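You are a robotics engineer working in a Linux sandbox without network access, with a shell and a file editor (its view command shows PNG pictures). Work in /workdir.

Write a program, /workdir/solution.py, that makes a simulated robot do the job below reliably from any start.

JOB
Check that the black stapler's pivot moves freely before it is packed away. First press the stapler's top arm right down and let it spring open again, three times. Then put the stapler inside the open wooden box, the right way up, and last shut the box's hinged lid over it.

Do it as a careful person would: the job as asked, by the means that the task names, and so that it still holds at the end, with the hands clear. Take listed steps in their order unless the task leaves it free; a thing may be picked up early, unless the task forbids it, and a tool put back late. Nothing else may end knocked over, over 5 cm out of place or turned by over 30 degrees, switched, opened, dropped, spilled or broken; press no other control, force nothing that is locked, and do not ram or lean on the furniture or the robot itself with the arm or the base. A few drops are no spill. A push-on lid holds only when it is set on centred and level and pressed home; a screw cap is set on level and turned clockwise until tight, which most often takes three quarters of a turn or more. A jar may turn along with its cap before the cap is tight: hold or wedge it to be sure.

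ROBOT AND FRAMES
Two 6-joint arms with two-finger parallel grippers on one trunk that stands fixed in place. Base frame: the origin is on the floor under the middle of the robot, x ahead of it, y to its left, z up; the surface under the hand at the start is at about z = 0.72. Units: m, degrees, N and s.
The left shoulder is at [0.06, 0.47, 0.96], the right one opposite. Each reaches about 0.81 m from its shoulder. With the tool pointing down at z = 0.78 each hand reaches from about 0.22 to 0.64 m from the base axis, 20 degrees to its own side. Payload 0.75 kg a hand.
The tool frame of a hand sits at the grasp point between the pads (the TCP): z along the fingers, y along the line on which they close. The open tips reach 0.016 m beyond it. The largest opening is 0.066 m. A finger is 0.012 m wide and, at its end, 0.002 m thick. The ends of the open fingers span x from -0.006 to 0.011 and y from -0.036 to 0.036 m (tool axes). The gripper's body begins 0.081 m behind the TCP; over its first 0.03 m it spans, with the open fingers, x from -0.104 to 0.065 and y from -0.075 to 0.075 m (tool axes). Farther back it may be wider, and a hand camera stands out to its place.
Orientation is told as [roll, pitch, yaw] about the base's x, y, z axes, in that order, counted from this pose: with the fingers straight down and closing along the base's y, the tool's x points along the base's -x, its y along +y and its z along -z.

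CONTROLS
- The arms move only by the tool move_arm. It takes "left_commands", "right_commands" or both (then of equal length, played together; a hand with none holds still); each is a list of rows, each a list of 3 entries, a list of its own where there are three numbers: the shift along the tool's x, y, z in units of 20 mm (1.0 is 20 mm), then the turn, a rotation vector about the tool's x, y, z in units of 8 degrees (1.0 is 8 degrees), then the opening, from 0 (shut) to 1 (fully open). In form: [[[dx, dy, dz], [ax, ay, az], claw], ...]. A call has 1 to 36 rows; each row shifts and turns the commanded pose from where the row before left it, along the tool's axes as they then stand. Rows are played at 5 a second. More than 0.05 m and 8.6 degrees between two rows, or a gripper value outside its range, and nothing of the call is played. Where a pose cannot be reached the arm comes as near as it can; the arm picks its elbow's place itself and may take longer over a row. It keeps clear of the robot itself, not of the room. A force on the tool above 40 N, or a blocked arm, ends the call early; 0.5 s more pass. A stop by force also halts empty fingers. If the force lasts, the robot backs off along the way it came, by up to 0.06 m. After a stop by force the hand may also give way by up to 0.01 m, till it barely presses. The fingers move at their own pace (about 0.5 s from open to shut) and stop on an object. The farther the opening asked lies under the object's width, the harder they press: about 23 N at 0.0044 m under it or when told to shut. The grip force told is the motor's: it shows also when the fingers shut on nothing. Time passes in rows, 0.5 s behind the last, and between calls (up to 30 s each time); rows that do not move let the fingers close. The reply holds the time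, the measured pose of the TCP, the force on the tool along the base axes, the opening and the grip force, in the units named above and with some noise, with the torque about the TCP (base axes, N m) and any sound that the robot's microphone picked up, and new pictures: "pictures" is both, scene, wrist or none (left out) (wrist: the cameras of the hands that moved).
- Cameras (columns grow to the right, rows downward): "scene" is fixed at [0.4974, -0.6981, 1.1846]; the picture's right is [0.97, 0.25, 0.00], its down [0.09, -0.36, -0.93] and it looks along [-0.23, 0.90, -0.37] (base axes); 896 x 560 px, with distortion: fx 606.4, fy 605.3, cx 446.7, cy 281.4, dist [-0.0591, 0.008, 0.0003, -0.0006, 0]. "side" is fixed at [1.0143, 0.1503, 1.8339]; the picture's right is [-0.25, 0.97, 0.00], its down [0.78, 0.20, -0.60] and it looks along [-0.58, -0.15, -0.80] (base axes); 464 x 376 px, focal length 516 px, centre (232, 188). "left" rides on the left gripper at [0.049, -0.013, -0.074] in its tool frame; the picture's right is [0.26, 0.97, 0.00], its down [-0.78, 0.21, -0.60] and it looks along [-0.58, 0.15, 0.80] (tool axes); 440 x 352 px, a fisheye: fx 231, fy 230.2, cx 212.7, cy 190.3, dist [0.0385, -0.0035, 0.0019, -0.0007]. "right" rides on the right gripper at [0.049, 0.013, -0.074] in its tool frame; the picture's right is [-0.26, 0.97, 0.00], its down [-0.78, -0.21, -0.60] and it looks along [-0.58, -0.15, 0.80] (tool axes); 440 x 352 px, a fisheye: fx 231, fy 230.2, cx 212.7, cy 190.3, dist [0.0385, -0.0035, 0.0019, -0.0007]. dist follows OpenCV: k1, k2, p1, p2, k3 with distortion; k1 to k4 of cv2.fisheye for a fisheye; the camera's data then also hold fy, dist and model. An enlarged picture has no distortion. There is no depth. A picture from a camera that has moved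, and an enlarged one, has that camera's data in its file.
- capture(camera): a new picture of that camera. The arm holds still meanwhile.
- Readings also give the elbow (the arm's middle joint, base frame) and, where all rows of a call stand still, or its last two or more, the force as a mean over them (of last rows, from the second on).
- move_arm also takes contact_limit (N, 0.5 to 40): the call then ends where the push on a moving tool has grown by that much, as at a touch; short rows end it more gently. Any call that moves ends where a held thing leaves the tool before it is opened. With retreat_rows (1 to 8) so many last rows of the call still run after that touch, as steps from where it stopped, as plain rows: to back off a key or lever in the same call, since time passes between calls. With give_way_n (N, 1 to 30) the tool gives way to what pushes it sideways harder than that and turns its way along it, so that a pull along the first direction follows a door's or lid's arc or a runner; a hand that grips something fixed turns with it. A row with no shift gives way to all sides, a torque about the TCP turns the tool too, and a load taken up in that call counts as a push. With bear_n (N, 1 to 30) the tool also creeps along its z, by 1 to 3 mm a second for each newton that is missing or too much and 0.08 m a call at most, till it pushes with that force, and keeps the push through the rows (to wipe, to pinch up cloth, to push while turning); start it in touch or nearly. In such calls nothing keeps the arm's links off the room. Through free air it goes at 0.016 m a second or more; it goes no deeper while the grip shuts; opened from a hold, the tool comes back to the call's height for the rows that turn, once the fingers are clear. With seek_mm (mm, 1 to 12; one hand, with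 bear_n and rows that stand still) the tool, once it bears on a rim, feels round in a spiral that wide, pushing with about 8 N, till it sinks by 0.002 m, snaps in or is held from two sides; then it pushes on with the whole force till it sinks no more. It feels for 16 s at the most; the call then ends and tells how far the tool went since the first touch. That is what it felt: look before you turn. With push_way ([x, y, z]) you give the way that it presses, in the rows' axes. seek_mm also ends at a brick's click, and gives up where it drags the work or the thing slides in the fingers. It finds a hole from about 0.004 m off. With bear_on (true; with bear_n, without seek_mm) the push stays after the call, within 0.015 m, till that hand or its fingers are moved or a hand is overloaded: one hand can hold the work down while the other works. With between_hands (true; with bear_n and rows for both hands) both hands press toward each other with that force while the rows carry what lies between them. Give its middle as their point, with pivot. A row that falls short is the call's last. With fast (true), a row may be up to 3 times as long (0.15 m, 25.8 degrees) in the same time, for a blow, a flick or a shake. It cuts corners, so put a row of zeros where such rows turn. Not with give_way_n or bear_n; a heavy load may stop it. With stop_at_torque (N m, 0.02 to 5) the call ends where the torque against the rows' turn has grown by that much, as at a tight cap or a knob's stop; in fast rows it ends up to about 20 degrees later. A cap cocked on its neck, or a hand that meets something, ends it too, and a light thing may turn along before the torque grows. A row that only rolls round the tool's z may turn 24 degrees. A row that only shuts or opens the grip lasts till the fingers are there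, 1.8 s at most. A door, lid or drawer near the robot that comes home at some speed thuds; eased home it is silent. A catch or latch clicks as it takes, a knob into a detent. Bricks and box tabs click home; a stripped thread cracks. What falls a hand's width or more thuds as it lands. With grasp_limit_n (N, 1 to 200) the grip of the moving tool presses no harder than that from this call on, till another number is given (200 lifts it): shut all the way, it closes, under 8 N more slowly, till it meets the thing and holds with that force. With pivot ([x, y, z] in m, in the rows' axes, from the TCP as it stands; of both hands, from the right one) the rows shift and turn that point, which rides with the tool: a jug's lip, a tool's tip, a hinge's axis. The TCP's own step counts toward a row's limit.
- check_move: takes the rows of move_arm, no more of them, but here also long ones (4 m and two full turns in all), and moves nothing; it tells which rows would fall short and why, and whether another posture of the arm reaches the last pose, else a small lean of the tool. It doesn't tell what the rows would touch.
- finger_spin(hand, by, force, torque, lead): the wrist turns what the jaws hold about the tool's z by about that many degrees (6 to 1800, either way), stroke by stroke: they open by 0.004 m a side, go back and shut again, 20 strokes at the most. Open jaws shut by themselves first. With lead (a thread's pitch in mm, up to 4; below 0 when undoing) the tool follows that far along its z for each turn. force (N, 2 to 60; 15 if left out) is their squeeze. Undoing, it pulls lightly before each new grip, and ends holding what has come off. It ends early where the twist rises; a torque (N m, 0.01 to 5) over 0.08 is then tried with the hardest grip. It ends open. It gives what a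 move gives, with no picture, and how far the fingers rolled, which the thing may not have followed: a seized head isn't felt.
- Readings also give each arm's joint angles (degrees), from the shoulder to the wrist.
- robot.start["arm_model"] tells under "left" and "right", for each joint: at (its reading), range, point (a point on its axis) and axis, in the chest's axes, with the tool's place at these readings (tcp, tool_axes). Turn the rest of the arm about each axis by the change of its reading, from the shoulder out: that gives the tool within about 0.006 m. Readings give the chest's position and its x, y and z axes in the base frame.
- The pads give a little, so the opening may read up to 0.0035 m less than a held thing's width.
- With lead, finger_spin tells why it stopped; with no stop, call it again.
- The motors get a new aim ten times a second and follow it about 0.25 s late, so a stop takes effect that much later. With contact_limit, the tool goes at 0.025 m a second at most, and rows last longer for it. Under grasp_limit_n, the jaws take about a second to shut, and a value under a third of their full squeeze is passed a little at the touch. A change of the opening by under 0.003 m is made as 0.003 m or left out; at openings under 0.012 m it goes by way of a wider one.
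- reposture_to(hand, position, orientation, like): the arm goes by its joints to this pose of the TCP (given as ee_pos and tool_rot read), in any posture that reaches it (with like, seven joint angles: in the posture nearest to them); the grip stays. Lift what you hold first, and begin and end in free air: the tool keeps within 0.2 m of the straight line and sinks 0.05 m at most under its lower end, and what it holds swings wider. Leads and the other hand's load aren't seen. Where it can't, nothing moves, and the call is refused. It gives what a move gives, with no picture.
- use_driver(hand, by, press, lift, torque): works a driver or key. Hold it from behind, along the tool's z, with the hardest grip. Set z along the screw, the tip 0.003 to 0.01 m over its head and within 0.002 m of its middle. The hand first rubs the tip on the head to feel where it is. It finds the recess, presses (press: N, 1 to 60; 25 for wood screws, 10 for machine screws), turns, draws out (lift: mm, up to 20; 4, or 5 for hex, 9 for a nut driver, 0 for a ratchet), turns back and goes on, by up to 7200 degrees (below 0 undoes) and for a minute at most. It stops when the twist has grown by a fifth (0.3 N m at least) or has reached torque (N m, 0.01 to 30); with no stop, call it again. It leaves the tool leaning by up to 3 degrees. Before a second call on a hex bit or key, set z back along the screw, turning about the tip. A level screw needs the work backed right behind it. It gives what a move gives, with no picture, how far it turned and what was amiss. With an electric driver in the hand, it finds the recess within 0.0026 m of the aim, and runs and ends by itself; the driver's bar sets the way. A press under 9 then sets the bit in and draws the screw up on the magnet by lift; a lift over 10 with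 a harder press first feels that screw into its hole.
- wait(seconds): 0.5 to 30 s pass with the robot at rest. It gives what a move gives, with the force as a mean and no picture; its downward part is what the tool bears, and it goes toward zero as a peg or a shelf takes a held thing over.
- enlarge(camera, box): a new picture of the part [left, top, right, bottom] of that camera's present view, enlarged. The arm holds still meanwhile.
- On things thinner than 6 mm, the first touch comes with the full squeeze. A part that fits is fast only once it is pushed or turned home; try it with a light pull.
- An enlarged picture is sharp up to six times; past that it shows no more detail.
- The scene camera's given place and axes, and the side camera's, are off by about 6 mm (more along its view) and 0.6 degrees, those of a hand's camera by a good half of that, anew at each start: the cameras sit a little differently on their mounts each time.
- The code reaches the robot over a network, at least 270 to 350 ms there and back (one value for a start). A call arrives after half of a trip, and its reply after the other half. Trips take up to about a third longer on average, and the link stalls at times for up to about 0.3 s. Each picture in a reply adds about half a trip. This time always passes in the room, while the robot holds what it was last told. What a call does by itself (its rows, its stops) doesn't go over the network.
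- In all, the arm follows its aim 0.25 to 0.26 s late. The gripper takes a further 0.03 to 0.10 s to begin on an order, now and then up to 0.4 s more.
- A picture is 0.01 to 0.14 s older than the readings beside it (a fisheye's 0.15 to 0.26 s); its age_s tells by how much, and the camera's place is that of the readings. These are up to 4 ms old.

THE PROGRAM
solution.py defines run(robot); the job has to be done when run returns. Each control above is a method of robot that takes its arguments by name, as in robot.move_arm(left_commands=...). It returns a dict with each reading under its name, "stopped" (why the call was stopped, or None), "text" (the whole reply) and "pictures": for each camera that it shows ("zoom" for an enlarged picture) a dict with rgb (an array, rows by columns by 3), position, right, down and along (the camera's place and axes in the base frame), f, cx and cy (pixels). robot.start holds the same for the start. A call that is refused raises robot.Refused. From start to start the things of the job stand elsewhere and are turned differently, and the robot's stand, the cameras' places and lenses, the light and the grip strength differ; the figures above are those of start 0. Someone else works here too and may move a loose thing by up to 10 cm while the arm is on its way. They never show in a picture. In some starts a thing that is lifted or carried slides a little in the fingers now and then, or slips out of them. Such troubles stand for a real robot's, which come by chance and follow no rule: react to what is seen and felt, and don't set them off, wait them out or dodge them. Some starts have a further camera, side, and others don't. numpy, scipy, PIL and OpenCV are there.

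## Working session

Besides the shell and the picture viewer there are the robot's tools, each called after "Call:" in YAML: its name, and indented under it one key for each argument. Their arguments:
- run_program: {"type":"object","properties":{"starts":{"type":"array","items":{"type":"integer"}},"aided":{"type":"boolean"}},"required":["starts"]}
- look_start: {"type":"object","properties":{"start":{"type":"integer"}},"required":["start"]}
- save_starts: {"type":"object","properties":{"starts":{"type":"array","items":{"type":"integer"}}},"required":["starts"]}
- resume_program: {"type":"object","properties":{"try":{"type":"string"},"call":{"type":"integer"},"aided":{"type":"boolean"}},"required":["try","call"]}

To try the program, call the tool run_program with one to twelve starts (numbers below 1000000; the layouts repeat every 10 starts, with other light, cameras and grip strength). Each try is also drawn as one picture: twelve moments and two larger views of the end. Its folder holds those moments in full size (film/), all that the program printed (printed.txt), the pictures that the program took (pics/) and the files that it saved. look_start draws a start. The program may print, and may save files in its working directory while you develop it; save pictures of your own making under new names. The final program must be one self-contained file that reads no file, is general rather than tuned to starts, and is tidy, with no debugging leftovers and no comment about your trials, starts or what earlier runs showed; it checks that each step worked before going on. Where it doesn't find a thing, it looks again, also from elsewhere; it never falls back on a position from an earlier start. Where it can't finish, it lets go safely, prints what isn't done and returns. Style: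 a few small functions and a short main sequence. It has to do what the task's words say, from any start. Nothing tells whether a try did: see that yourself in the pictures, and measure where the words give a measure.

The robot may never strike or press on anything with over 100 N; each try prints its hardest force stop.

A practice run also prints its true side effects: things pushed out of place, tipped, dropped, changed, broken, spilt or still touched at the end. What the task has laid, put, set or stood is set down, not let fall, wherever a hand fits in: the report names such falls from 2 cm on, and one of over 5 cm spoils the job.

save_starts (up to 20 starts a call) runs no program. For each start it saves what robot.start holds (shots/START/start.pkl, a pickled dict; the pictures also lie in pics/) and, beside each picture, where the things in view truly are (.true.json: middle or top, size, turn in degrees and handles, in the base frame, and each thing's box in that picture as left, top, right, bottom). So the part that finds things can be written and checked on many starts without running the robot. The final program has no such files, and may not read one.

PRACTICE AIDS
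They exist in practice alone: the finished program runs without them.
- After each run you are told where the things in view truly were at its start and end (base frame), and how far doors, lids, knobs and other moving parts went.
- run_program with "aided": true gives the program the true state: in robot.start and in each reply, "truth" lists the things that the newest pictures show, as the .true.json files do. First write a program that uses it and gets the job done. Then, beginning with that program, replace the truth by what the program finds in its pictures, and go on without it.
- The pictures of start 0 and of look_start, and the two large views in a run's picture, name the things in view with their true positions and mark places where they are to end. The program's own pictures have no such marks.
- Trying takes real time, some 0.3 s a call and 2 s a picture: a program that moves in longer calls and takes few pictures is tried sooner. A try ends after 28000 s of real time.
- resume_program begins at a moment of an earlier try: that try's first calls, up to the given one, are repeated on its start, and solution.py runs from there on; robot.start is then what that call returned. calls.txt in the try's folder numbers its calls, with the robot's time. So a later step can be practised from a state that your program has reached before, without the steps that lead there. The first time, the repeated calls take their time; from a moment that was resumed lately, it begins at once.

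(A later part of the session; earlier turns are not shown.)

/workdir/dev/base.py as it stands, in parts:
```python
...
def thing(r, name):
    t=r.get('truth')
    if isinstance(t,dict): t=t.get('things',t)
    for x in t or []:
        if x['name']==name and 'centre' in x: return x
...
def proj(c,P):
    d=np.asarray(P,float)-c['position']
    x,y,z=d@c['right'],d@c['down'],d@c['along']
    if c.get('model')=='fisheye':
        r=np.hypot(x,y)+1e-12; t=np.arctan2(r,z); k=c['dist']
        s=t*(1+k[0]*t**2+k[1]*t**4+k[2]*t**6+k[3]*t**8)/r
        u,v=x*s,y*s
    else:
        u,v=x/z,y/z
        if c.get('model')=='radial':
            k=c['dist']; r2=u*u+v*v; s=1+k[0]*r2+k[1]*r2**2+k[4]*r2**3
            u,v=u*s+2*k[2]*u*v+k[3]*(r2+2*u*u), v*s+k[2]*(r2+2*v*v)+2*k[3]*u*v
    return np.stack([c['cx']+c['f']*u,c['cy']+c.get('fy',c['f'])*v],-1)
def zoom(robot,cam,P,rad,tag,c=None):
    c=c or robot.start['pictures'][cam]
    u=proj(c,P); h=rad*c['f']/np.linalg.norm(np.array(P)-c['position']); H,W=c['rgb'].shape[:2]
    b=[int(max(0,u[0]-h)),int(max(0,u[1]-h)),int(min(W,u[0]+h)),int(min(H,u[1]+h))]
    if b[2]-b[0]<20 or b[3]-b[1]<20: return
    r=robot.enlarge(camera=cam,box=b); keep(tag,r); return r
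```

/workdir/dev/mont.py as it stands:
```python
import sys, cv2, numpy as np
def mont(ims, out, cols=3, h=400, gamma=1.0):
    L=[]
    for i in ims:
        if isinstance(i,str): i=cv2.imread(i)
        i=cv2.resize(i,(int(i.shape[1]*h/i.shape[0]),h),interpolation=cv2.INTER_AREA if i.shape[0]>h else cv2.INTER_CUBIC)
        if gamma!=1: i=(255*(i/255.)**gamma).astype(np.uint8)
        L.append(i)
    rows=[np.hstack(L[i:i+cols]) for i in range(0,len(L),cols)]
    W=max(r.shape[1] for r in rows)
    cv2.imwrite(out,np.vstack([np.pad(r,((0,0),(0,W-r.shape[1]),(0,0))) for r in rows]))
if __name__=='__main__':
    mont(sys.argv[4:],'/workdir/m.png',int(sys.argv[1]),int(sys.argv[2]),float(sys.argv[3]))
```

```bash
cd /workdir && cat > dev/shape.py <<'E'
# shape calibration from enlarged pictures (development only)
import sys; sys.path.insert(0,'/workdir/dev')
from base import *
from mont import mont
from scipy.optimize import least_squares
import glob
def truth(log,name):
    for t,r,k in log:
        x=thing(r,name)
        if x: return x
def rrect(x0,x1,hw,r,z,n=5):
    a=np.linspace(0,np.pi/2,n); o=[]
    for sx,sy in((1,1),(1,-1),(-1,1),(-1,-1)):
        cx=(x1-r) if sx>0 else (x0+r)
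        o.append(np.c_[cx+sx*r*np.cos(a),sy*(hw-r+r*np.sin(a)),np.full(n,z)])
    return np.vstack(o)
def cover(q):
    xs=np.array([q[0],q[0]+.004,-.045,-.015,.015,.045,q[1]-.004,q[1]])
    o=[]
    top=np.interp(xs,[-.068,-.045,-.015,.015,.045,.07],q[2:8]); hw=np.interp(xs,[-.06,0,.07],q[8:11]); bot=np.interp(xs,[-.07,.07],q[11:13])
    for i,(x,t,h,b) in enumerate(zip(xs,top,hw,bot)):
        if i in(0,7): h=h-q[13]; t=t-q[14]; b=b+.002
        for y,z in((h-.002,b),(h,b+.003),(h,t-q[15]),(h*.8,t-q[16]),(h*.4,t)):
            o+=[(x,y,z),(x,-y,z)]
    return np.array(o)
def parts(q):
    base=np.vstack([rrect(-.075,.075,.019,q[17],.001),rrect(-.075,.075,.019,q[17],q[18]-.002),rrect(-.073,.073,.017,q[17]-.002,q[18])])
    blk=np.vstack([rrect(q[19],q[20],q[21],.003,z,2) for z in(.008,.034)])
    return [base,blk,cover(q)]
q0=np.array([-.070,.073,.055,.057,.057,.055,.051,.046,.017,.017,.016,.040,.030,.005,.005,.008,.0025,.009,.009,.042,.071,.014])
data=[]
for d in sorted(glob.glob('runs/004_*')):
    log=pickle.load(open(d+'/log.pkl','rb')); st=truth(log,'stapler')
    for t,r,k in log:
        if t.startswith('zs_'): data.append((d[-1]+t,r['pictures']['zoom'],st))
log=pickle.load(open('runs/002_start6/log.pkl','rb')); st=truth(log,'stapler')
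for t,r,k in log:
    if t in('zs','zside','zw'): data.append(('6'+t,r['pictures']['zoom'],st))
def pose(st,e):
    R=Rot.from_euler('z',st['yaw']+e[3]*100,degrees=True).as_matrix(); return R,np.r_[st['centre'][:2],.72]+e[:3]
def outline(c,q,R,p):
    hs=[]
    for P in parts(q):
        uv=proj(c,P@R.T+p).astype(np.float32); hs.append(cv2.convexHull(uv,returnPoints=False)[:,0])
    return hs
def sdf(c,q,R,p,pts):
    D=[]
    for P in parts(q):
        uv=proj(c,P@R.T+p); h=uv[cv2.convexHull(uv.astype(np.float32),returnPoints=False)[:,0]]
        e=np.roll(h,-1,0)-h; n=np.c_[e[:,1],-e[:,0]]; n/=np.linalg.norm(n,axis=1)[:,None]+1e-9
        D.append(((pts[:,None]-h)*n).sum(2).max(1))
    return np.min(D,0)
obs=[]
for name,c,st in data:
    im=c['rgb'].astype(np.float32); g=cv2.GaussianBlur(im[...,0]-im[...,2]*.8,(0,0),1.5); lev=np.percentile(g,70)
    dark=cv2.morphologyEx((g<lev*.38).astype(np.uint8),cv2.MORPH_OPEN,np.ones((5,5)))
    cs=np.vstack([x[:,0] for x in cv2.findContours(dark,cv2.RETR_LIST,cv2.CHAIN_APPROX_NONE)[0] if len(x)>300]).astype(float)[::8]
    H,W=dark.shape; cs=cs[(cs.min(1)>2)&(cs[:,0]<W-3)&(cs[:,1]<H-3)]
    sc=np.linalg.norm(np.array(st['centre'])-c['position'])/c['f']*1000
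    best=None
    for a in np.arange(-.018,.019,.006):
        for b in np.arange(-.018,.019,.006):
            e=np.r_[a*c['right']+b*c['down'],0]; v=np.exp(-(sdf(c,q0,*pose(st,e),cs)*sc/2.5)**2).sum()
            if best is None or v>best[0]: best=(v,e)
    obs.append([name,c,st,cs,sc,best[1]])
obs=[o for o in obs if o[0] not in('0zs_side','0zs_scene')]
def res(x):
    q=x[:len(q0)]; o=[(q-q0)/.003]
    for i,(name,c,st,cs,sc,e0) in enumerate(obs):
        e=x[len(q0)+4*i:][:4]; o+=[sdf(c,q,*pose(st,e),cs)*sc/.6,e/[.008,.008,.008,.01 if name!='6zw' else .05]]
    return np.concatenate(o)
x=np.r_[q0,np.concatenate([o[5] for o in obs])]
for fs in(4,1.5):
    x=least_squares(res,x,loss='cauchy',f_scale=fs,x_scale=.001,diff_step=None,max_nfev=25).x
q=x[:len(q0)]; print(repr(q.round(4)))
ims=[]
for i,(name,c,st,cs,sc,e0) in enumerate(obs):
    e=x[len(q0)+4*i:][:4]; R,p=pose(st,e); print(name,e*1000)
    im=(255*(c['rgb'][...,::-1]/255)**.7).astype(np.uint8).copy()
    for P in parts(q):
        cv2.polylines(im,[cv2.convexHull(proj(c,P@R.T+p).astype(np.float32)).round().astype(np.int32)],True,(0,255,0),1)
    ims.append(im)
mont(ims[:12],'m.png',4,330)
E
time python3 dev/shape.py
```

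```text
array([-0.0663,  0.0725,  0.0494,  0.0598,  0.0591,  0.055 ,  0.0488,  0.0426,  0.0156,  0.0164,  0.0147,  0.052 ,  0.0281,  0.0056,  0.0029,  0.0046,  0.0025,  0.0111,  0.0068,  0.0425,  0.0704,
       -0.0012])
1zs_scene [ -4.9563  11.1494 -18.8861  -7.0024]
1zs_side [  1.6343   4.1188 -12.7064  -7.3566]
2zs_scene [  0.8793 -29.7305 -13.6321 -11.1242]
2zs_side [ -7.4172  -9.5101 -19.3888   4.14  ]
3zs_scene [-10.5712   9.398   -3.8978 -12.6789]
3zs_side [ -3.6223  17.4426 -12.6671  -0.7095]
5zs_scene [-18.7646  15.3344 -18.3759  11.9255]
5zs_side [ -4.3395 -16.9868 -10.7749  -7.1346]
8zs_scene [ -6.5904  21.2333 -14.1204   3.0031]
8zs_side [ -5.536    1.1538 -26.5694   3.0811]
6zs [-6.0925 -5.0901  1.6138 -9.6426]
6zside [-16.0163 -11.0856 -28.0673  -6.7669]
6zw [-2.1028 14.7967 -1.3704 -8.2766]
real	0m37.969s
user	0m41.525s
sys	0m0.192s
```

View /workdir/m.png

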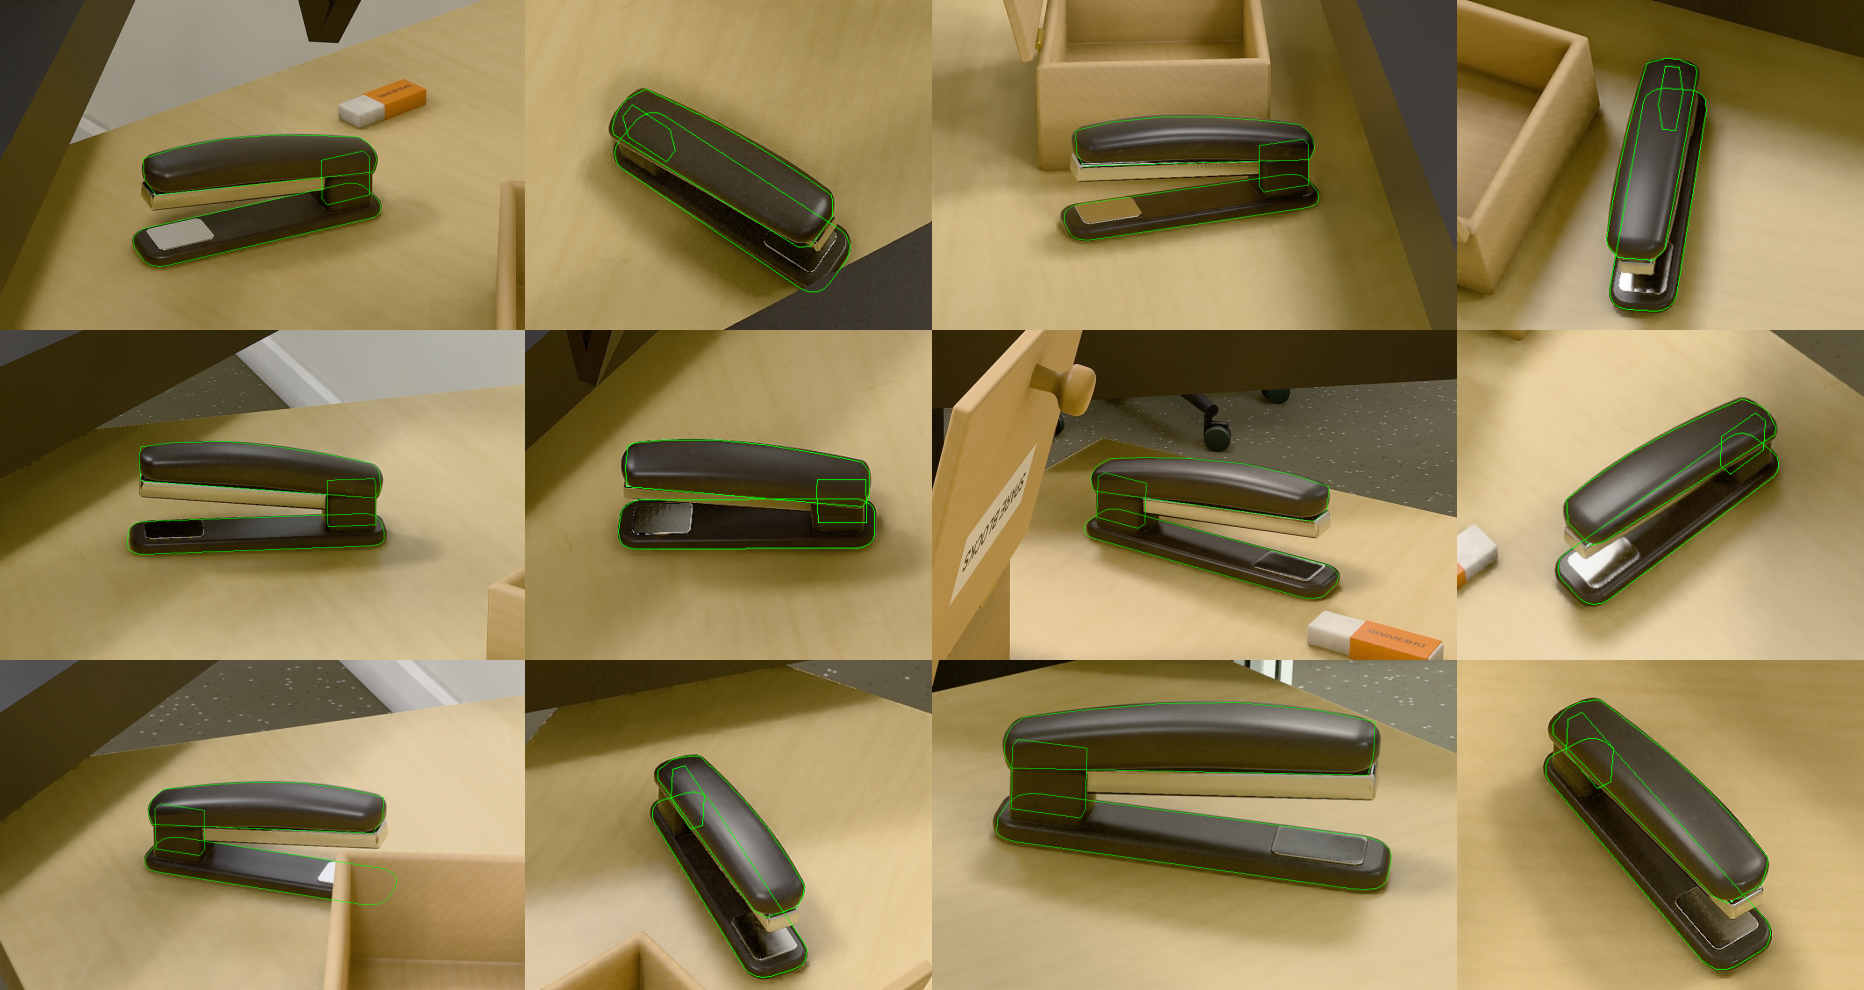

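```bash
cd /workdir && python3 - <<'E'
s=open('dev/shape.py').read()
s=s.replace("rrect(-.075,.075,.019,q[17],.001),rrect(-.075,.075,.019,q[17],q[18]-.002),rrect(-.073,.073,.017,q[17]-.002,q[18])","rrect(-q[22],q[22],q[23],q[17],.001),rrect(-q[22],q[22],q[23],q[17],q[18]-.002),rrect(.002-q[22],q[22]-.002,q[23]-.002,q[17]-.002,q[18])")
s=s.replace(".042,.071,.014])",".042,.071,.014,.075,.019])")
s=s.replace("o=[(q-q0)/.003]","o=[(q-q0)/.003]")
s=s.replace("x=least_squares(res,x,loss='cauchy',f_scale=fs,x_scale=.001,diff_step=None,max_nfev=25).x","FS=fs; x=least_squares(res,x,x_scale=.001,max_nfev=25).x")
s=s.replace("sdf(c,q,*pose(st,e),cs)*sc/.6,","rob(sdf(c,q,*pose(st,e),cs)*sc/.6),")
s=s.replace("def res(x):","def rob(r): return np.sign(r)*FS*np.sqrt(np.log1p((r/FS)**2))*.5\ndef res(x):")
s=s.replace("g<lev*.38","g<lev*.45")
open('dev/shape.py','w').write(s)
E
time python3 dev/shape.py
```

```text
array([-0.0668,  0.0711,  0.0601,  0.0555,  0.0594,  0.0551,  0.0489,  0.0422,  0.0163,  0.017 ,  0.0153,  0.045 ,  0.0294,  0.0087, -0.0007,  0.0044,  0.0028,  0.0095,  0.0086,  0.0418,  0.0686,
        0.008 ,  0.0736,  0.0174])
1zs_scene [-2.496  -6.2609 -9.757  -6.2506]
1zs_side [-5.5992  6.3381  1.7292 -3.9112]
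2zs_scene [  1.7931  -6.2249  -3.4564 -12.0206]
2zs_side [ 4.6481 -1.5054  1.4152  1.0217]
3zs_scene [ -3.318   -1.9061   0.7472 -12.0673]
3zs_side [ 9.3843  1.3504  5.0065 -1.8353]
5zs_scene [ -1.1366   8.6321 -10.8899  10.8181]
5zs_side [-5.1446 -4.0473  3.3419 -7.4937]
8zs_scene [ 2.0288  2.1129 -4.2718  4.1562]
8zs_side [  8.8681  -5.6002 -10.6791   4.2204]
6zs [ 9.8685 -4.7898  7.39   -8.1152]
6zside [ -5.2527  -2.0372 -11.429   -5.074 ]
6zw [-2.894  16.0361  2.4709 -5.8586]
real	0m45.639s
user	0m49.491s
sys	0m0.180s
```

```bash
cd /workdir && cat > dev/shape2.py <<'E'
src=open('/workdir/dev/shape.py').read()
head=src[:src.index('def cover(q)')]; mid=src[src.index('data=[]'):src.index('def rob(r)')]; tail=src[src.index('def rob(r)'):]
exec(head)
XS=np.array([0,.003,.010,.04,.07,.10,.130,.137,.14])/.14
def cover(q):
    xs=q[0]+(q[1]-q[0])*XS; s=2*XS-1
    top=q[2]+q[3]*s-q[4]*s*s; hw=q[5]+q[6]*s-q[7]*s*s; bot=q[8]+q[9]*s
    e=np.array([1,.3,0,0,0,0,0,.3,1]); hw=hw-e*q[10]; top=top-e*q[11]; bot=bot+e*.003
    o=[]
    for x,t,h,b in zip(xs,top,hw,bot):
        for y,z in((h-.003,b),(h,b+.003),(h,t-q[12]),(h-.003,t-q[13]),(h*.4,t)):
            o+=[(x,y,z),(x,-y,z)]
    return np.array(o)
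def parts(q):
    L,W,r,H=q[14:18]
    base=np.vstack([rrect(.001-L,L-.001,W-.001,r,.0),rrect(-L,L,W,r,.002),rrect(-L,L,W,r,H-.002),rrect(.002-L,L-.002,W-.002,r-.002,H)])
    blk=np.vstack([rrect(q[18],q[19],q[20],.003,z,2) for z in(.008,.032)])
    return [base,blk,cover(q)]
q0=np.array([-.067,.071,.056,-.008,.006,.017,0,.001,.035,-.008,.006,.005,.007,.003,.074,.018,.009,.009,.042,.069,.013])
exec(mid); exec(tail.replace('(q-q0)/.003','(q-q0)/.002'))
P=cover(q).reshape(9,10,3)
for s in P: print(s[0,0].round(4), s[2,1].round(4), s[0,2].round(4), s[-1,2].round(4))
E
time python3 dev/shape2.py
```

```text
array([-0.0666,  0.0713,  0.0566, -0.0087,  0.0069,  0.0168, -0.0002,  0.001 ,  0.036 , -0.0076,  0.0067,  0.001 ,  0.0044,  0.0028,  0.0738,  0.0176,  0.0098,  0.0079,  0.0426,  0.0682,  0.0102])
1zs_scene [ -2.8897  -4.8273 -10.1841  -5.5862]
1zs_side [-5.3616  6.1671  1.5625 -0.5007]
2zs_scene [  1.9269  -6.8092  -3.1905 -11.4788]
2zs_side [ 5.9104 -0.7974  3.88    0.5028]
3zs_scene [ -3.9783  -0.7142   0.7785 -12.5173]
3zs_side [ 9.4238  1.172   5.4711 -2.4359]
5zs_scene [ -2.6684   9.6495 -11.1908  10.5993]
5zs_side [-5.3151 -2.3412  5.514  -7.47  ]
8zs_scene [ 0.8364  4.8886 -5.3025  3.1364]
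8zs_side [11.1419 -6.6999 -7.8166  4.7024]
6zs [ 8.4099 -4.8113  7.3721 -8.7854]
6zside [-3.7063 -0.8015 -8.8321 -4.9713]
6zw [-2.956  15.8587  2.666  -6.1603]
-0.0666 0.0093 0.0465 0.0574
-0.0637 0.0141 0.0441 0.0583
-0.0568 0.0162 0.0425 0.059
-0.0272 0.0167 0.0392 0.0591
0.0023 0.0168 0.036 0.0566
0.0319 0.0165 0.0327 0.0516
0.0614 0.0159 0.0295 0.0441
0.0683 0.0137 0.0296 0.0416
0.0713 0.0089 0.0314 0.04
real	0m50.869s
user	0m54.741s
sys	0m0.248s
```

```bash
cd /workdir && cat > dev/p1_geometry.py <<'E'
"""Work the stapler's arm three times, put the stapler in the box and shut the lid.

Stapler and box are found by matching their outlines to the pictures. Every look
through a hand camera also tells how far that hand truly is from its readings,
and the next moves are corrected by it. Poses are 4x4 matrices in the base frame.
"""
import itertools

import cv2
import numpy as np
from scipy.spatial.transform import Rotation

TABLE = 0.72
DEG = np.pi / 180


# ---------------------------------------------------------------- geometry

def frame(position=(0, 0, 0), turn=(0, 0, 0)):
    """Pose(s) from a position and [roll, pitch, yaw] in degrees."""
    position, turn = np.broadcast_arrays(np.asarray(position, float), np.asarray(turn, float))
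    pose = np.tile(np.eye(4), position.shape[:-1] + (1, 1))
    rotation = Rotation.from_euler("xyz", turn.reshape(-1, 3).copy(), degrees=True)
    pose[..., :3, :3] = rotation.as_matrix().reshape(position.shape + (3,))
    pose[..., :3, 3] = position
    return pose


def twist(motion, centre):
    """Pose that turns by motion[:3] about centre and shifts by motion[3:]."""
    pose = np.eye(4)
    pose[:3, :3] = Rotation.from_rotvec(motion[:3]).as_matrix()
    pose[:3, 3] = centre - pose[:3, :3] @ centre + motion[3:]
    return pose


def place(pose, points):
    return points @ pose[..., :3, :3].swapaxes(-1, -2) + pose[..., None, :3, 3]


def local(pose, points):
    return (points - pose[..., None, :3, 3]) @ pose[..., :3, :3]


def unit(vectors):
    return vectors / (np.linalg.norm(vectors, axis=-1, keepdims=True) + 1e-12)


def grid(*axes):
    return np.array(list(itertools.product(*axes)), float)


def cuboid(low, high, pose=np.eye(4)):
    """A solid, as the pose of its middle and its half sizes."""
    low, high = np.array(low), np.array(high)
    return pose @ frame((low + high) / 2), (high - low) / 2


def hidden(points, eye, solids):
    """Which points lie behind one of the solids, seen from eye."""
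    result = np.zeros(len(points), bool)
    for pose, half in solids:
        start, core = local(pose, points), half - 0.0007
        ray = local(pose, eye[None]) - start + 1e-9
        a, b = (-core - start) / ray, (core - start) / ray
        enter, leave = np.minimum(a, b).max(1), np.maximum(a, b).min(1)
        result |= (enter < leave) & (leave > 0) & (enter < 1)
    return result


def distance(points, solids):
    """Signed distance from each point to the nearest solid."""
    nearest = np.full(points.shape[:-1], 1.0)
    for pose, half in solids:
        gap = np.abs(local(pose, points)) - half
        outside = np.linalg.norm(np.maximum(gap, 0), axis=-1)
        nearest = np.minimum(nearest, outside + np.minimum(gap.max(-1), 0))
    return nearest


DOWN = frame(turn=(0, 180, 0))
SHELF = cuboid((-0.17, -0.62, 0.78), (0.17, 0.62, 0.833))


def hand_balls(opening):
    """Balls (x, y, z, radius) that fill the hand, in its tool frame."""
    balls = []
    for side, depth in itertools.product((-1, 1), (0, 0.008, 0.018, 0.03, 0.044, 0.058, 0.072)):
        radius = min(0.002 + 0.17 * depth, 0.011)
        spread = np.interp(depth, (0, 0.058, 0.072), (0.004, 0.018, 0.012))
        y = side * (opening / 2 + 0.08 * depth + radius)
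        balls += [(0.002 - 0.05 * depth + x, y, 0.015 - depth, radius) for x in (-spread, spread)]
    balls += [(x, y, -0.08, 0.017) for x in (-0.016, 0.012) for y in np.linspace(-0.06, 0.06, 7)]
    balls += [(0.052, y, -0.078, 0.014) for y in (-0.012, 0.012)]
    balls += [(-0.094, 0, -0.118, 0.03), (-0.05, 0, -0.125, 0.02)]
    balls += [(0, 0, z, 0.035) for z in (-0.115, -0.155, -0.2)]
    return np.array(balls)


E
cat > dev/p2_vision.py <<'E'
# ---------------------------------------------------------------- shapes

class Box:
    """The box stands on its origin; x points from the hinge to the front."""
    HALF = np.array([0.07, 0.105])
    RIM, FLOOR, WALL = 0.068, 0.006, 0.008
    LID_LENGTH, LID_OPEN = 0.143, 104

    def __init__(self, lid_angle=LID_OPEN):
        self.lid_angle = lid_angle
        (x, y), (inner_x, inner_y) = self.HALF, self.HALF - self.WALL
        lid = cuboid((0.002, -y, 0), (self.LID_LENGTH, y, 0.008), self.lid_frame(lid_angle))
        self.lid = [lid, cuboid((0.11, -0.011, 0.008), (0.132, 0.011, 0.033), self.lid_frame(lid_angle))]
        self.body = [cuboid((-x, -y, 0), (x, y, self.FLOOR)),
                     cuboid((-x, -y, 0), (-inner_x, y, self.RIM)), cuboid((inner_x, -y, 0), (x, y, self.RIM)),
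                     cuboid((-x, -y, 0), (x, -inner_y, self.RIM)), cuboid((-x, inner_y, 0), (x, y, self.RIM))]
        self.solids = self.body + self.lid
        outer = cuboid((-x, -y, 0), (x, y, self.RIM))
        hollow = cuboid((-inner_x, -inner_y, self.FLOOR), (inner_x, inner_y, self.RIM))
        points, tangents = [], []
        for pose, half in (outer, lid) + ((hollow,) if lid_angle > 10 else ()):
            for axis, corner in itertools.product(range(3), grid((-1, 1), (-1, 1))):
                count = int(2 * half[axis] / 0.011)
                for along in (np.arange(count) + 0.5) / max(count, 1) * 2 - 1:
                    points.append(place(pose, half[None] * np.insert(corner, axis, along))[0])
                    tangents.append(pose[:3, axis])
        self.points, self.tangents = np.array(points), np.array(tangents)

    @classmethod
    def lid_frame(cls, angle):
        """On the hinge; x runs along the lid and z out of its top."""
        return frame((-0.0705, 0, cls.RIM), (0, -angle, 0))

    def outline(self, eye):
        """Points on the edges that eye sees, and their normals."""
        seen = ~hidden(self.points, eye, self.solids)
        return self.points[seen], unit(np.cross(self.tangents, self.points - eye))[seen]

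    @staticmethod
    def edge(inner, outer):
        """How much two colours (see Picture.channels) look like an edge of the box."""
        step = np.linalg.norm(outer[..., 1:] - inner[..., 1:], axis=-1)
        wood = np.maximum(inner[..., 0], outer[..., 0])
        return step ** 2 / (step ** 2 + 0.07 ** 2) * np.clip(4 * wood - 1, 0, 1)


class Stapler:
    """The stapler stands on its origin; x points from the nose to the hinge."""
    HINGE, TRAVEL = np.array([0.059, 0, 0.024]), 9
    # Sections of the top arm when open: x, half width, underside, top.
    ARM = np.array([(-0.067, 0.009, 0.046, 0.056), (-0.064, 0.014, 0.044, 0.058),
                    (-0.057, 0.016, 0.0425, 0.059), (-0.027, 0.0167, 0.039, 0.059),
                    (0.002, 0.0168, 0.036, 0.0566), (0.032, 0.0165, 0.033, 0.0516),
                    (0.061, 0.016, 0.0295, 0.044), (0.068, 0.0137, 0.0295, 0.0416),
                    (0.0713, 0.009, 0.031, 0.04)])

    def __init__(self, pressed=0):
        swing = twist(np.array([0, -pressed * DEG, 0, 0, 0, 0]), self.HINGE)
        arm = [(x, side * y, z) for x, half, low, top in self.ARM for side in (-1, 1)
               for y, z in ((half - 0.003, low), (half, low + 0.003), (half, top - 0.0048),
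                            (half - 0.003, top - 0.0025), (0.4 * half, top))]
        corner = [(0.064 + 0.01 * np.cos(a), 0.0078 + 0.01 * np.sin(a)) for a in np.linspace(0, np.pi / 2, 4)]
        base = [(i * x, j * y, z) for x, y in corner for i, j, z in grid((-1, 1), (-1, 1), (0.001, 0.007))]
        self.parts = [place(swing, np.array(arm)), np.array(base),
                      grid((0.043, 0.068), (-0.012, 0.012), (0.007, 0.032))]
        self.magazine = cuboid((-0.068, -0.011, 0.015), (0.044, 0.011, 0.025),
                               twist(np.array([0, (self.TRAVEL - pressed) * DEG, 0, 0, 0, 0]), self.HINGE))
        self.solids = [cuboid((-0.075, -0.019, 0), (0.075, 0.019, 0.059))]

    def outline(self, eye):
        """Points round the black parts as eye sees them, and their outward normals."""
        middle = np.array([0, 0, 0.03])
        axes = np.linalg.svd(unit(middle - eye)[None])[2]

        def flat(points):
            offset = (points - eye) @ axes.T
            return offset[:, 1:] / np.abs(offset[:, :1]) * np.linalg.norm(middle - eye)

        hulls = [part[cv2.convexHull(flat(part).astype(np.float32), returnPoints=False)[:, 0]]
                 for part in self.parts]
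        points, normals = [], []
        for hull in hulls:
            loop = np.vstack([hull, hull[:1]])
            run = np.r_[0, np.cumsum(np.linalg.norm(np.diff(flat(loop), axis=0), axis=1))]
            at = np.arange(0, run[-1], 0.004)
            spots = np.column_stack([np.interp(at, run, column) for column in loop.T])
            normal = unit(np.cross(np.diff(loop, axis=0)[np.searchsorted(run, at, "right") - 1], spots - eye))
            normal *= np.sign(np.sum(normal * (spots - hull.mean(0)), axis=1))[:, None]
            beyond = spots + 0.002 * normal
            free = ~hidden(beyond, eye, [self.magazine])
            for other in hulls:
                polygon = flat(other).astype(np.float32)
                free &= [cv2.pointPolygonTest(polygon, (u, v), False) < 0 for u, v in flat(beyond)]
            points.append(spots[free])
            normals.append(normal[free])
        return np.vstack(points), np.vstack(normals)

    @staticmethod
    def edge(inner, outer):
        """How much two colours look like black inside and wood outside."""
        step = np.maximum(outer[..., 0] - inner[..., 0], 0)
        return step ** 2 / (step ** 2 + 0.25 ** 2) * np.clip(2 - 2.5 * inner[..., 0], 0, 1)


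# ---------------------------------------------------------------- vision

class Picture:
    """A picture with its camera; tool and opening are those of the hand it rides on."""

    def __init__(self, data, tool=None, opening=0.0):
        self.data, self.eye = data, np.array(data["position"])
        self.axes = np.array([data["right"], data["down"], data["along"]])
        self.pivot = self.eye if tool is None else tool[:3, 3]
        self.doubt = np.repeat((0.6 * DEG, 0.006) if tool is None else (3 * DEG, 0.004), 3)
        self.balls = np.zeros((0, 4))
        if tool is not None:
            self.balls = hand_balls(opening)[:28]
            self.balls[:, :3] = place(tool, self.balls[:, :3])
        self.sharp = self.channels(0.7)

    def channels(self, blur):
        """Per pixel: how much like lit wood (0 to 1), log brightness and two log hues."""
        red, green, blue = cv2.split(cv2.GaussianBlur(self.data["rgb"].astype(np.float32), (0, 0), blur))
        wood = np.minimum(red, 1.25 * green) - 0.8 * blue
        wood = np.clip(wood / (0.75 * max(np.percentile(wood, 90), 10)), 0, 1)
        red, green, blue = np.log(red + 12), np.log(green + 12), np.log(blue + 24)
        return cv2.merge([wood.astype(np.float32), (red + green) / 2, 2 * (red - green), 0.6 * (green - blue)])

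    def project(self, points):
        x, y, z = np.moveaxis(((points - self.eye) @ self.axes.T).astype(np.float32), -1, 0)
        k = [float(value) for value in self.data.get("dist", (0, 0, 0, 0))]
        radius = np.hypot(x, y) + 1e-9
        fisheye = self.data.get("model") == "fisheye"
        slope = np.arctan2(radius, z) if fisheye else np.minimum(radius / np.maximum(z, 1e-6), 2)
        square = slope ** 2
        bend = k[0] + square * (k[1] + (square * (k[2] + square * k[3]) if fisheye else 0))
        scale = slope * (1 + square * bend) / radius
        return (self.data["cx"] + self.data["f"] * x * scale,
                self.data["cy"] + self.data.get("fy", self.data["f"]) * y * scale)

    def colours(self, points, image=None):
        u, v = (np.float32(a).reshape(len(points), -1) for a in self.project(points))
        image = self.sharp if image is None else image
        found = cv2.remap(image, u, v, cv2.INTER_LINEAR, borderMode=cv2.BORDER_REPLICATE)
        return found.reshape(points.shape[:-1] + (4,))

    def shows(self, points, solids=()):
        """Which points are in the frame, and hidden neither by the fingers nor by the solids."""
        (u, v), (height, width) = self.project(points), self.data["rgb"].shape[:2]
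        ray, balls = unit(points - self.eye), self.balls[:, :3] - self.eye
        ahead = ray @ balls.T
        covered = np.sum(balls ** 2, axis=1) - ahead ** 2 < (self.balls[:, 3] + 0.004) ** 2
        return ((u > 3) & (u < width - 4) & (v > 3) & (v < height - 4) & (ray @ self.axes[2] > 0.5)
                & ~np.any(covered & (ahead > 0), axis=1) & ~hidden(points, self.eye, [SHELF, *solids]))

    def profiles(self, shape, pose, offsets, solids):
        """The shape's visible outline, and the edge strength at offsets across it."""
        points, normals = shape.outline(local(pose, self.eye[None])[0])
        points, normals = place(pose, points), normals @ pose[:3, :3].T
        seen = self.shows(points, solids)
        points, normals = points[seen], normals[seen]
        if not len(points):
            return points, normals, np.zeros((0, len(offsets)))
        gap = max(1.2 * np.linalg.norm(pose[:3, 3] - self.eye) / self.data["f"], 0.001)
        along = np.cross(normals, unit(points - self.eye))[:, None]
        inner, outer = (np.mean([self.colours(points[:, None] + (offsets + side)[:, None] * normals[:, None]
                                              + shift * along) for shift in (-0.0015, 0, 0.0015)], axis=0)
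                        for side in (-gap, gap))
        return points, normals, shape.edge(inner, outer)


class Match:
    """A shape's pose, refined from a guess, with each camera's own error.

    doubt is how far off the guess may be (three turns, three shifts); solids may hide the shape.
    """

    def __init__(self, shape, guess, pictures, doubt, solids=(), reach=0.012):
        self.shape, self.guess, self.pictures, self.solids = shape, guess, pictures, solids
        self.state = np.zeros((len(pictures) + 1, 6))
        self.prior = np.concatenate([doubt] + [picture.doubt for picture in pictures]) ** -2.0
        for width in np.geomspace(reach, 0.003, 5):
            self.improve(width)
        self.pose = twist(self.state[0], guess[:3, 3]) @ guess
        strengths = [picture.profiles(shape, self.as_seen(index), np.array([-0.0006, 0, 0.0006]), solids)[2].max(1)
                     for index, picture in enumerate(pictures)]
        self.counts = np.array([len(strength) for strength in strengths])
        self.scores = np.array([strength.sum() for strength in strengths]) / (self.counts + 8)
        self.score = np.sum(self.scores * self.counts) / max(self.counts.sum(), 1)
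        self.merit = self.score - 0.002 * np.sum(self.prior * self.state.ravel() ** 2) / len(pictures)

    def as_seen(self, index):
        """The pose where that picture's stated camera sees the shape."""
        return (twist(self.state[index + 1], self.pictures[index].pivot)
                @ twist(self.state[0], self.guess[:3, 3]) @ self.guess)

    def improve(self, width):
        offsets = np.linspace(-width, width, 25)
        slopes, strengths = [], []
        for index, picture in enumerate(self.pictures):
            points, normals, strength = picture.profiles(self.shape, self.as_seen(index), offsets, self.solids)
            slope = np.zeros((len(points), len(self.state), 6))
            for slot, centre in ((0, self.guess[:3, 3]), (index + 1, picture.pivot)):
                slope[:, slot] = np.hstack([np.cross(points - centre, normals), normals])
            slopes.append(slope.reshape(len(points), self.state.size))
            strengths.append(strength ** 3)
        slope, strength, step = np.vstack(slopes), np.vstack(strengths), np.zeros(self.state.size)
        for spread in width * np.array([0.6, 0.5, 0.4, 0.35, 0.3, 0.3]):
            votes = strength * np.exp(-0.5 * ((offsets - (slope @ step)[:, None]) / spread) ** 2) + 1e-9
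            target, weight = votes @ offsets / votes.sum(1), votes.max(1) / (votes.max(1) + 0.1) / spread ** 2
            step = np.linalg.solve(slope.T * weight @ slope + np.diag(self.prior),
                                   slope.T * weight @ target - self.prior * self.state.ravel())
        self.state += step.reshape(-1, 6)


def rate(shape, poses, picture, gap, outlines):
    """Rough outline scores of many poses, tolerant by gap; outlines is a cache."""
    eyes = local(poses, picture.eye[None])[:, 0]
    keys, index = np.unique(np.round(unit(eyes) * 5).astype(int), axis=0, return_inverse=True)
    for key in map(tuple, keys):
        if key not in outlines:
            outline = np.stack(shape.outline(unit(np.array(key) + 0.01) * np.median(np.linalg.norm(eyes, axis=1))))
            outlines[key] = outline[:, np.linspace(0, outline.shape[1] - 1, 48).astype(int)]
    table = np.array([outlines[tuple(key)] for key in keys])
    image = picture.channels(max(0.7, 0.3 * gap * picture.data["f"] / np.median(np.linalg.norm(eyes, axis=1))))
    scores = []
    for start in range(0, len(poses), 5000):
        some, outline = poses[start:start + 5000], table[index.ravel()[start:start + 5000]]
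        inner, outer = (picture.colours(place(some, outline[:, 0] + side * outline[:, 1]), image)
                        for side in (-gap, gap))
        scores.append(shape.edge(inner, outer).mean(1))
    return np.concatenate(scores)


def candidates(shape, picture, spots, rest=np.eye(4), count=6):
    """The best distinct poses of the shape in one picture, standing on one of the spots."""
    beam = np.column_stack([np.repeat(spots, 36, axis=0), np.tile(np.arange(0, 360, 10), len(spots))])
    nudges, outlines = grid((-1, 0, 1), (-1, 0, 1), (0,), (-1, 0, 1)), {}
    if not len(beam):
        return []
    for gap, keep, step in ((0.008, 500, 1), (0.004, 120, 1 / 3), (0.002, 3000, 0)):
        poses = frame(beam[:, :3], beam[:, 3:] * (0, 0, 1)) @ rest
        order = np.argsort(-rate(shape, poses, picture, gap, outlines))[:keep]
        beam, poses = beam[order], poses[order]
        if step:
            beam = (beam[:, None] + nudges * step * (0.005, 0.005, 0, 3.3)).reshape(-1, 4)
    best = []
    while len(poses) and len(best) < count:
        best.append(poses[0])
        poses = poses[np.linalg.norm(poses[:, :3, 3] - best[-1][:3, 3], axis=1)
                      + 0.07 * np.linalg.norm(poses[:, :3, 0] - best[-1][:3, 0], axis=1) > 0.012]
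    return best


E
cat > dev/vt.py <<'E'
import sys,glob,pickle,json,time; sys.path.insert(0,'/workdir/dev')
for f in ('p1_geometry','p2_vision'): exec(open(f'/workdir/dev/{f}.py').read())
from mont import mont
np.set_printoptions(precision=4, suppress=True, linewidth=200)
def tthing(things,name):
    for t in things:
        if t['name']==name and 'centre' in t: return t
def tpose(t): return frame((*t['centre'][:2],t['foot_top_z'][0]),(0,0,t['yaw']))
LAY={}
for s in range(20):
    for f in glob.glob(f'/workdir/shots/{s}/pics/*.true.json'):
        th=json.load(open(f))['things']
        for n in('stapler','block box'):
            if tthing(th,n): LAY[s%10,n]=tpose(tthing(th,n))
def tool(r,side): return frame(r[side+'_ee_pos'],r[side+'_tool_rot'])@DOWN
def pic(r,cam):
    return Picture(r['pictures'][cam],tool(r,cam),r[cam+'_grip_width']) if cam in('left','right') else Picture(r['pictures'][cam])
def draw(p,shape,pose,solids=(),sc=2,crop=True,im=None,col=(0,255,0)):
    P,N,S=p.profiles(shape,pose,np.array([-.0006,0,.0006]),solids)
    if im is None: im=cv2.resize(p.data['rgb'][...,::-1],None,fx=sc,fy=sc,interpolation=cv2.INTER_CUBIC)
    if not len(P): return im
    u,v=p.project(P); u=(u+.5)*sc-.5; v=(v+.5)*sc-.5
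    for a,b,s in zip(u,v,S.max(1)): cv2.circle(im,(int(a*8),int(b*8)),10,col if s>.5 else (0,0,255),-1,cv2.LINE_AA,3)
    if crop:
        c=int(u.mean()),int(v.mean()); h=int(max(np.ptp(u),np.ptp(v))*.62)+10
        im=cv2.getRectSubPix(im,(2*h,2*h),c)
    return im
def diff(A,B):
    d=np.linalg.inv(B)@A; return np.r_[d[:3,3]*1000,Rotation.from_matrix(d[:3,:3]).as_rotvec()/DEG].round(1)
E
cat > dev/t1.py <<'E'
exec(open('/workdir/dev/vt.py').read())
ims=[]
for d in sorted(glob.glob('runs/004_*')):
    s=int(d[-1]); log=pickle.load(open(d+'/log.pkl','rb'))
    for t,r,k in log:
        if t.startswith('zb_'):
            p=pic(r,'zoom'); G=LAY[s,'block box']; doubt=np.array([1e-4,1e-4,.01,.001,.001,1e-4])
            t0=time.time()
            m=max((Match(Box(),frame(a*p.axes[0]+b*p.axes[1])@G,[p],doubt*[1,1,1,5,5,50]) for a in(-.01,0,.01) for b in(-.01,0,.01)),key=lambda m:m.score)
            print(s,t,m.score,diff(m.as_seen(0),G),time.time()-t0); ims.append(draw(p,m.shape,m.as_seen(0),sc=1))
mont(ims[:6],'m.png',3,620)
E
python3 dev/t1.py
```

```text
0 zb_scene 0.8276332175894959 [-13.5   8.4  -8.3   0.5   0.7  -0.3] 0.25909900665283203
0 zb_side 0.8783006955149979 [  3.9  -6.7 -16.9   0.5  -0.4  -0.2] 0.26487016677856445
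1 zb_scene 0.8267177775754767 [  2.2   0.9 -14.    0.   -0.1   0.2] 0.26192736625671387
1 zb_side 0.7764683800774652 [ -3.3  -3.  -10.8   0.4   0.7   0.2] 0.2690260410308838
2 zb_scene 0.8407617456772748 [-2.7 14.7 -6.3  0.2  0.4  0.1] 0.2781550884246826
2 zb_side 0.8720495997662525 [ 1.1  7.8 -8.5  0.5  0.1  0.5] 0.26297497749328613
3 zb_scene 0.8690692053900825 [-10.5  -9.6  -7.8  -0.6   0.3   0.4] 0.2747535705566406
3 zb_side 0.8294711241850982 [-12.4  -0.   -6.7  -0.2   0.9   0.3] 0.2748420238494873
5 zb_scene 0.8703005410791412 [ -2.  -17.9 -17.5   0.1   0.9  -0.2] 0.29072117805480957
5 zb_side 0.8617425978992859 [11.5  2.6  0.9  0.5 -0.3  0.1] 0.21952152252197266
8 zb_scene 0.8342574156636484 [ -3.6 -11.8 -10.9  -0.4  -0.1  -0.1] 0.2741389274597168
8 zb_side 0.8393200580580829 [ -4.    8.9 -10.9   0.3   0.3  -0.6] 0.23533964157104492
```

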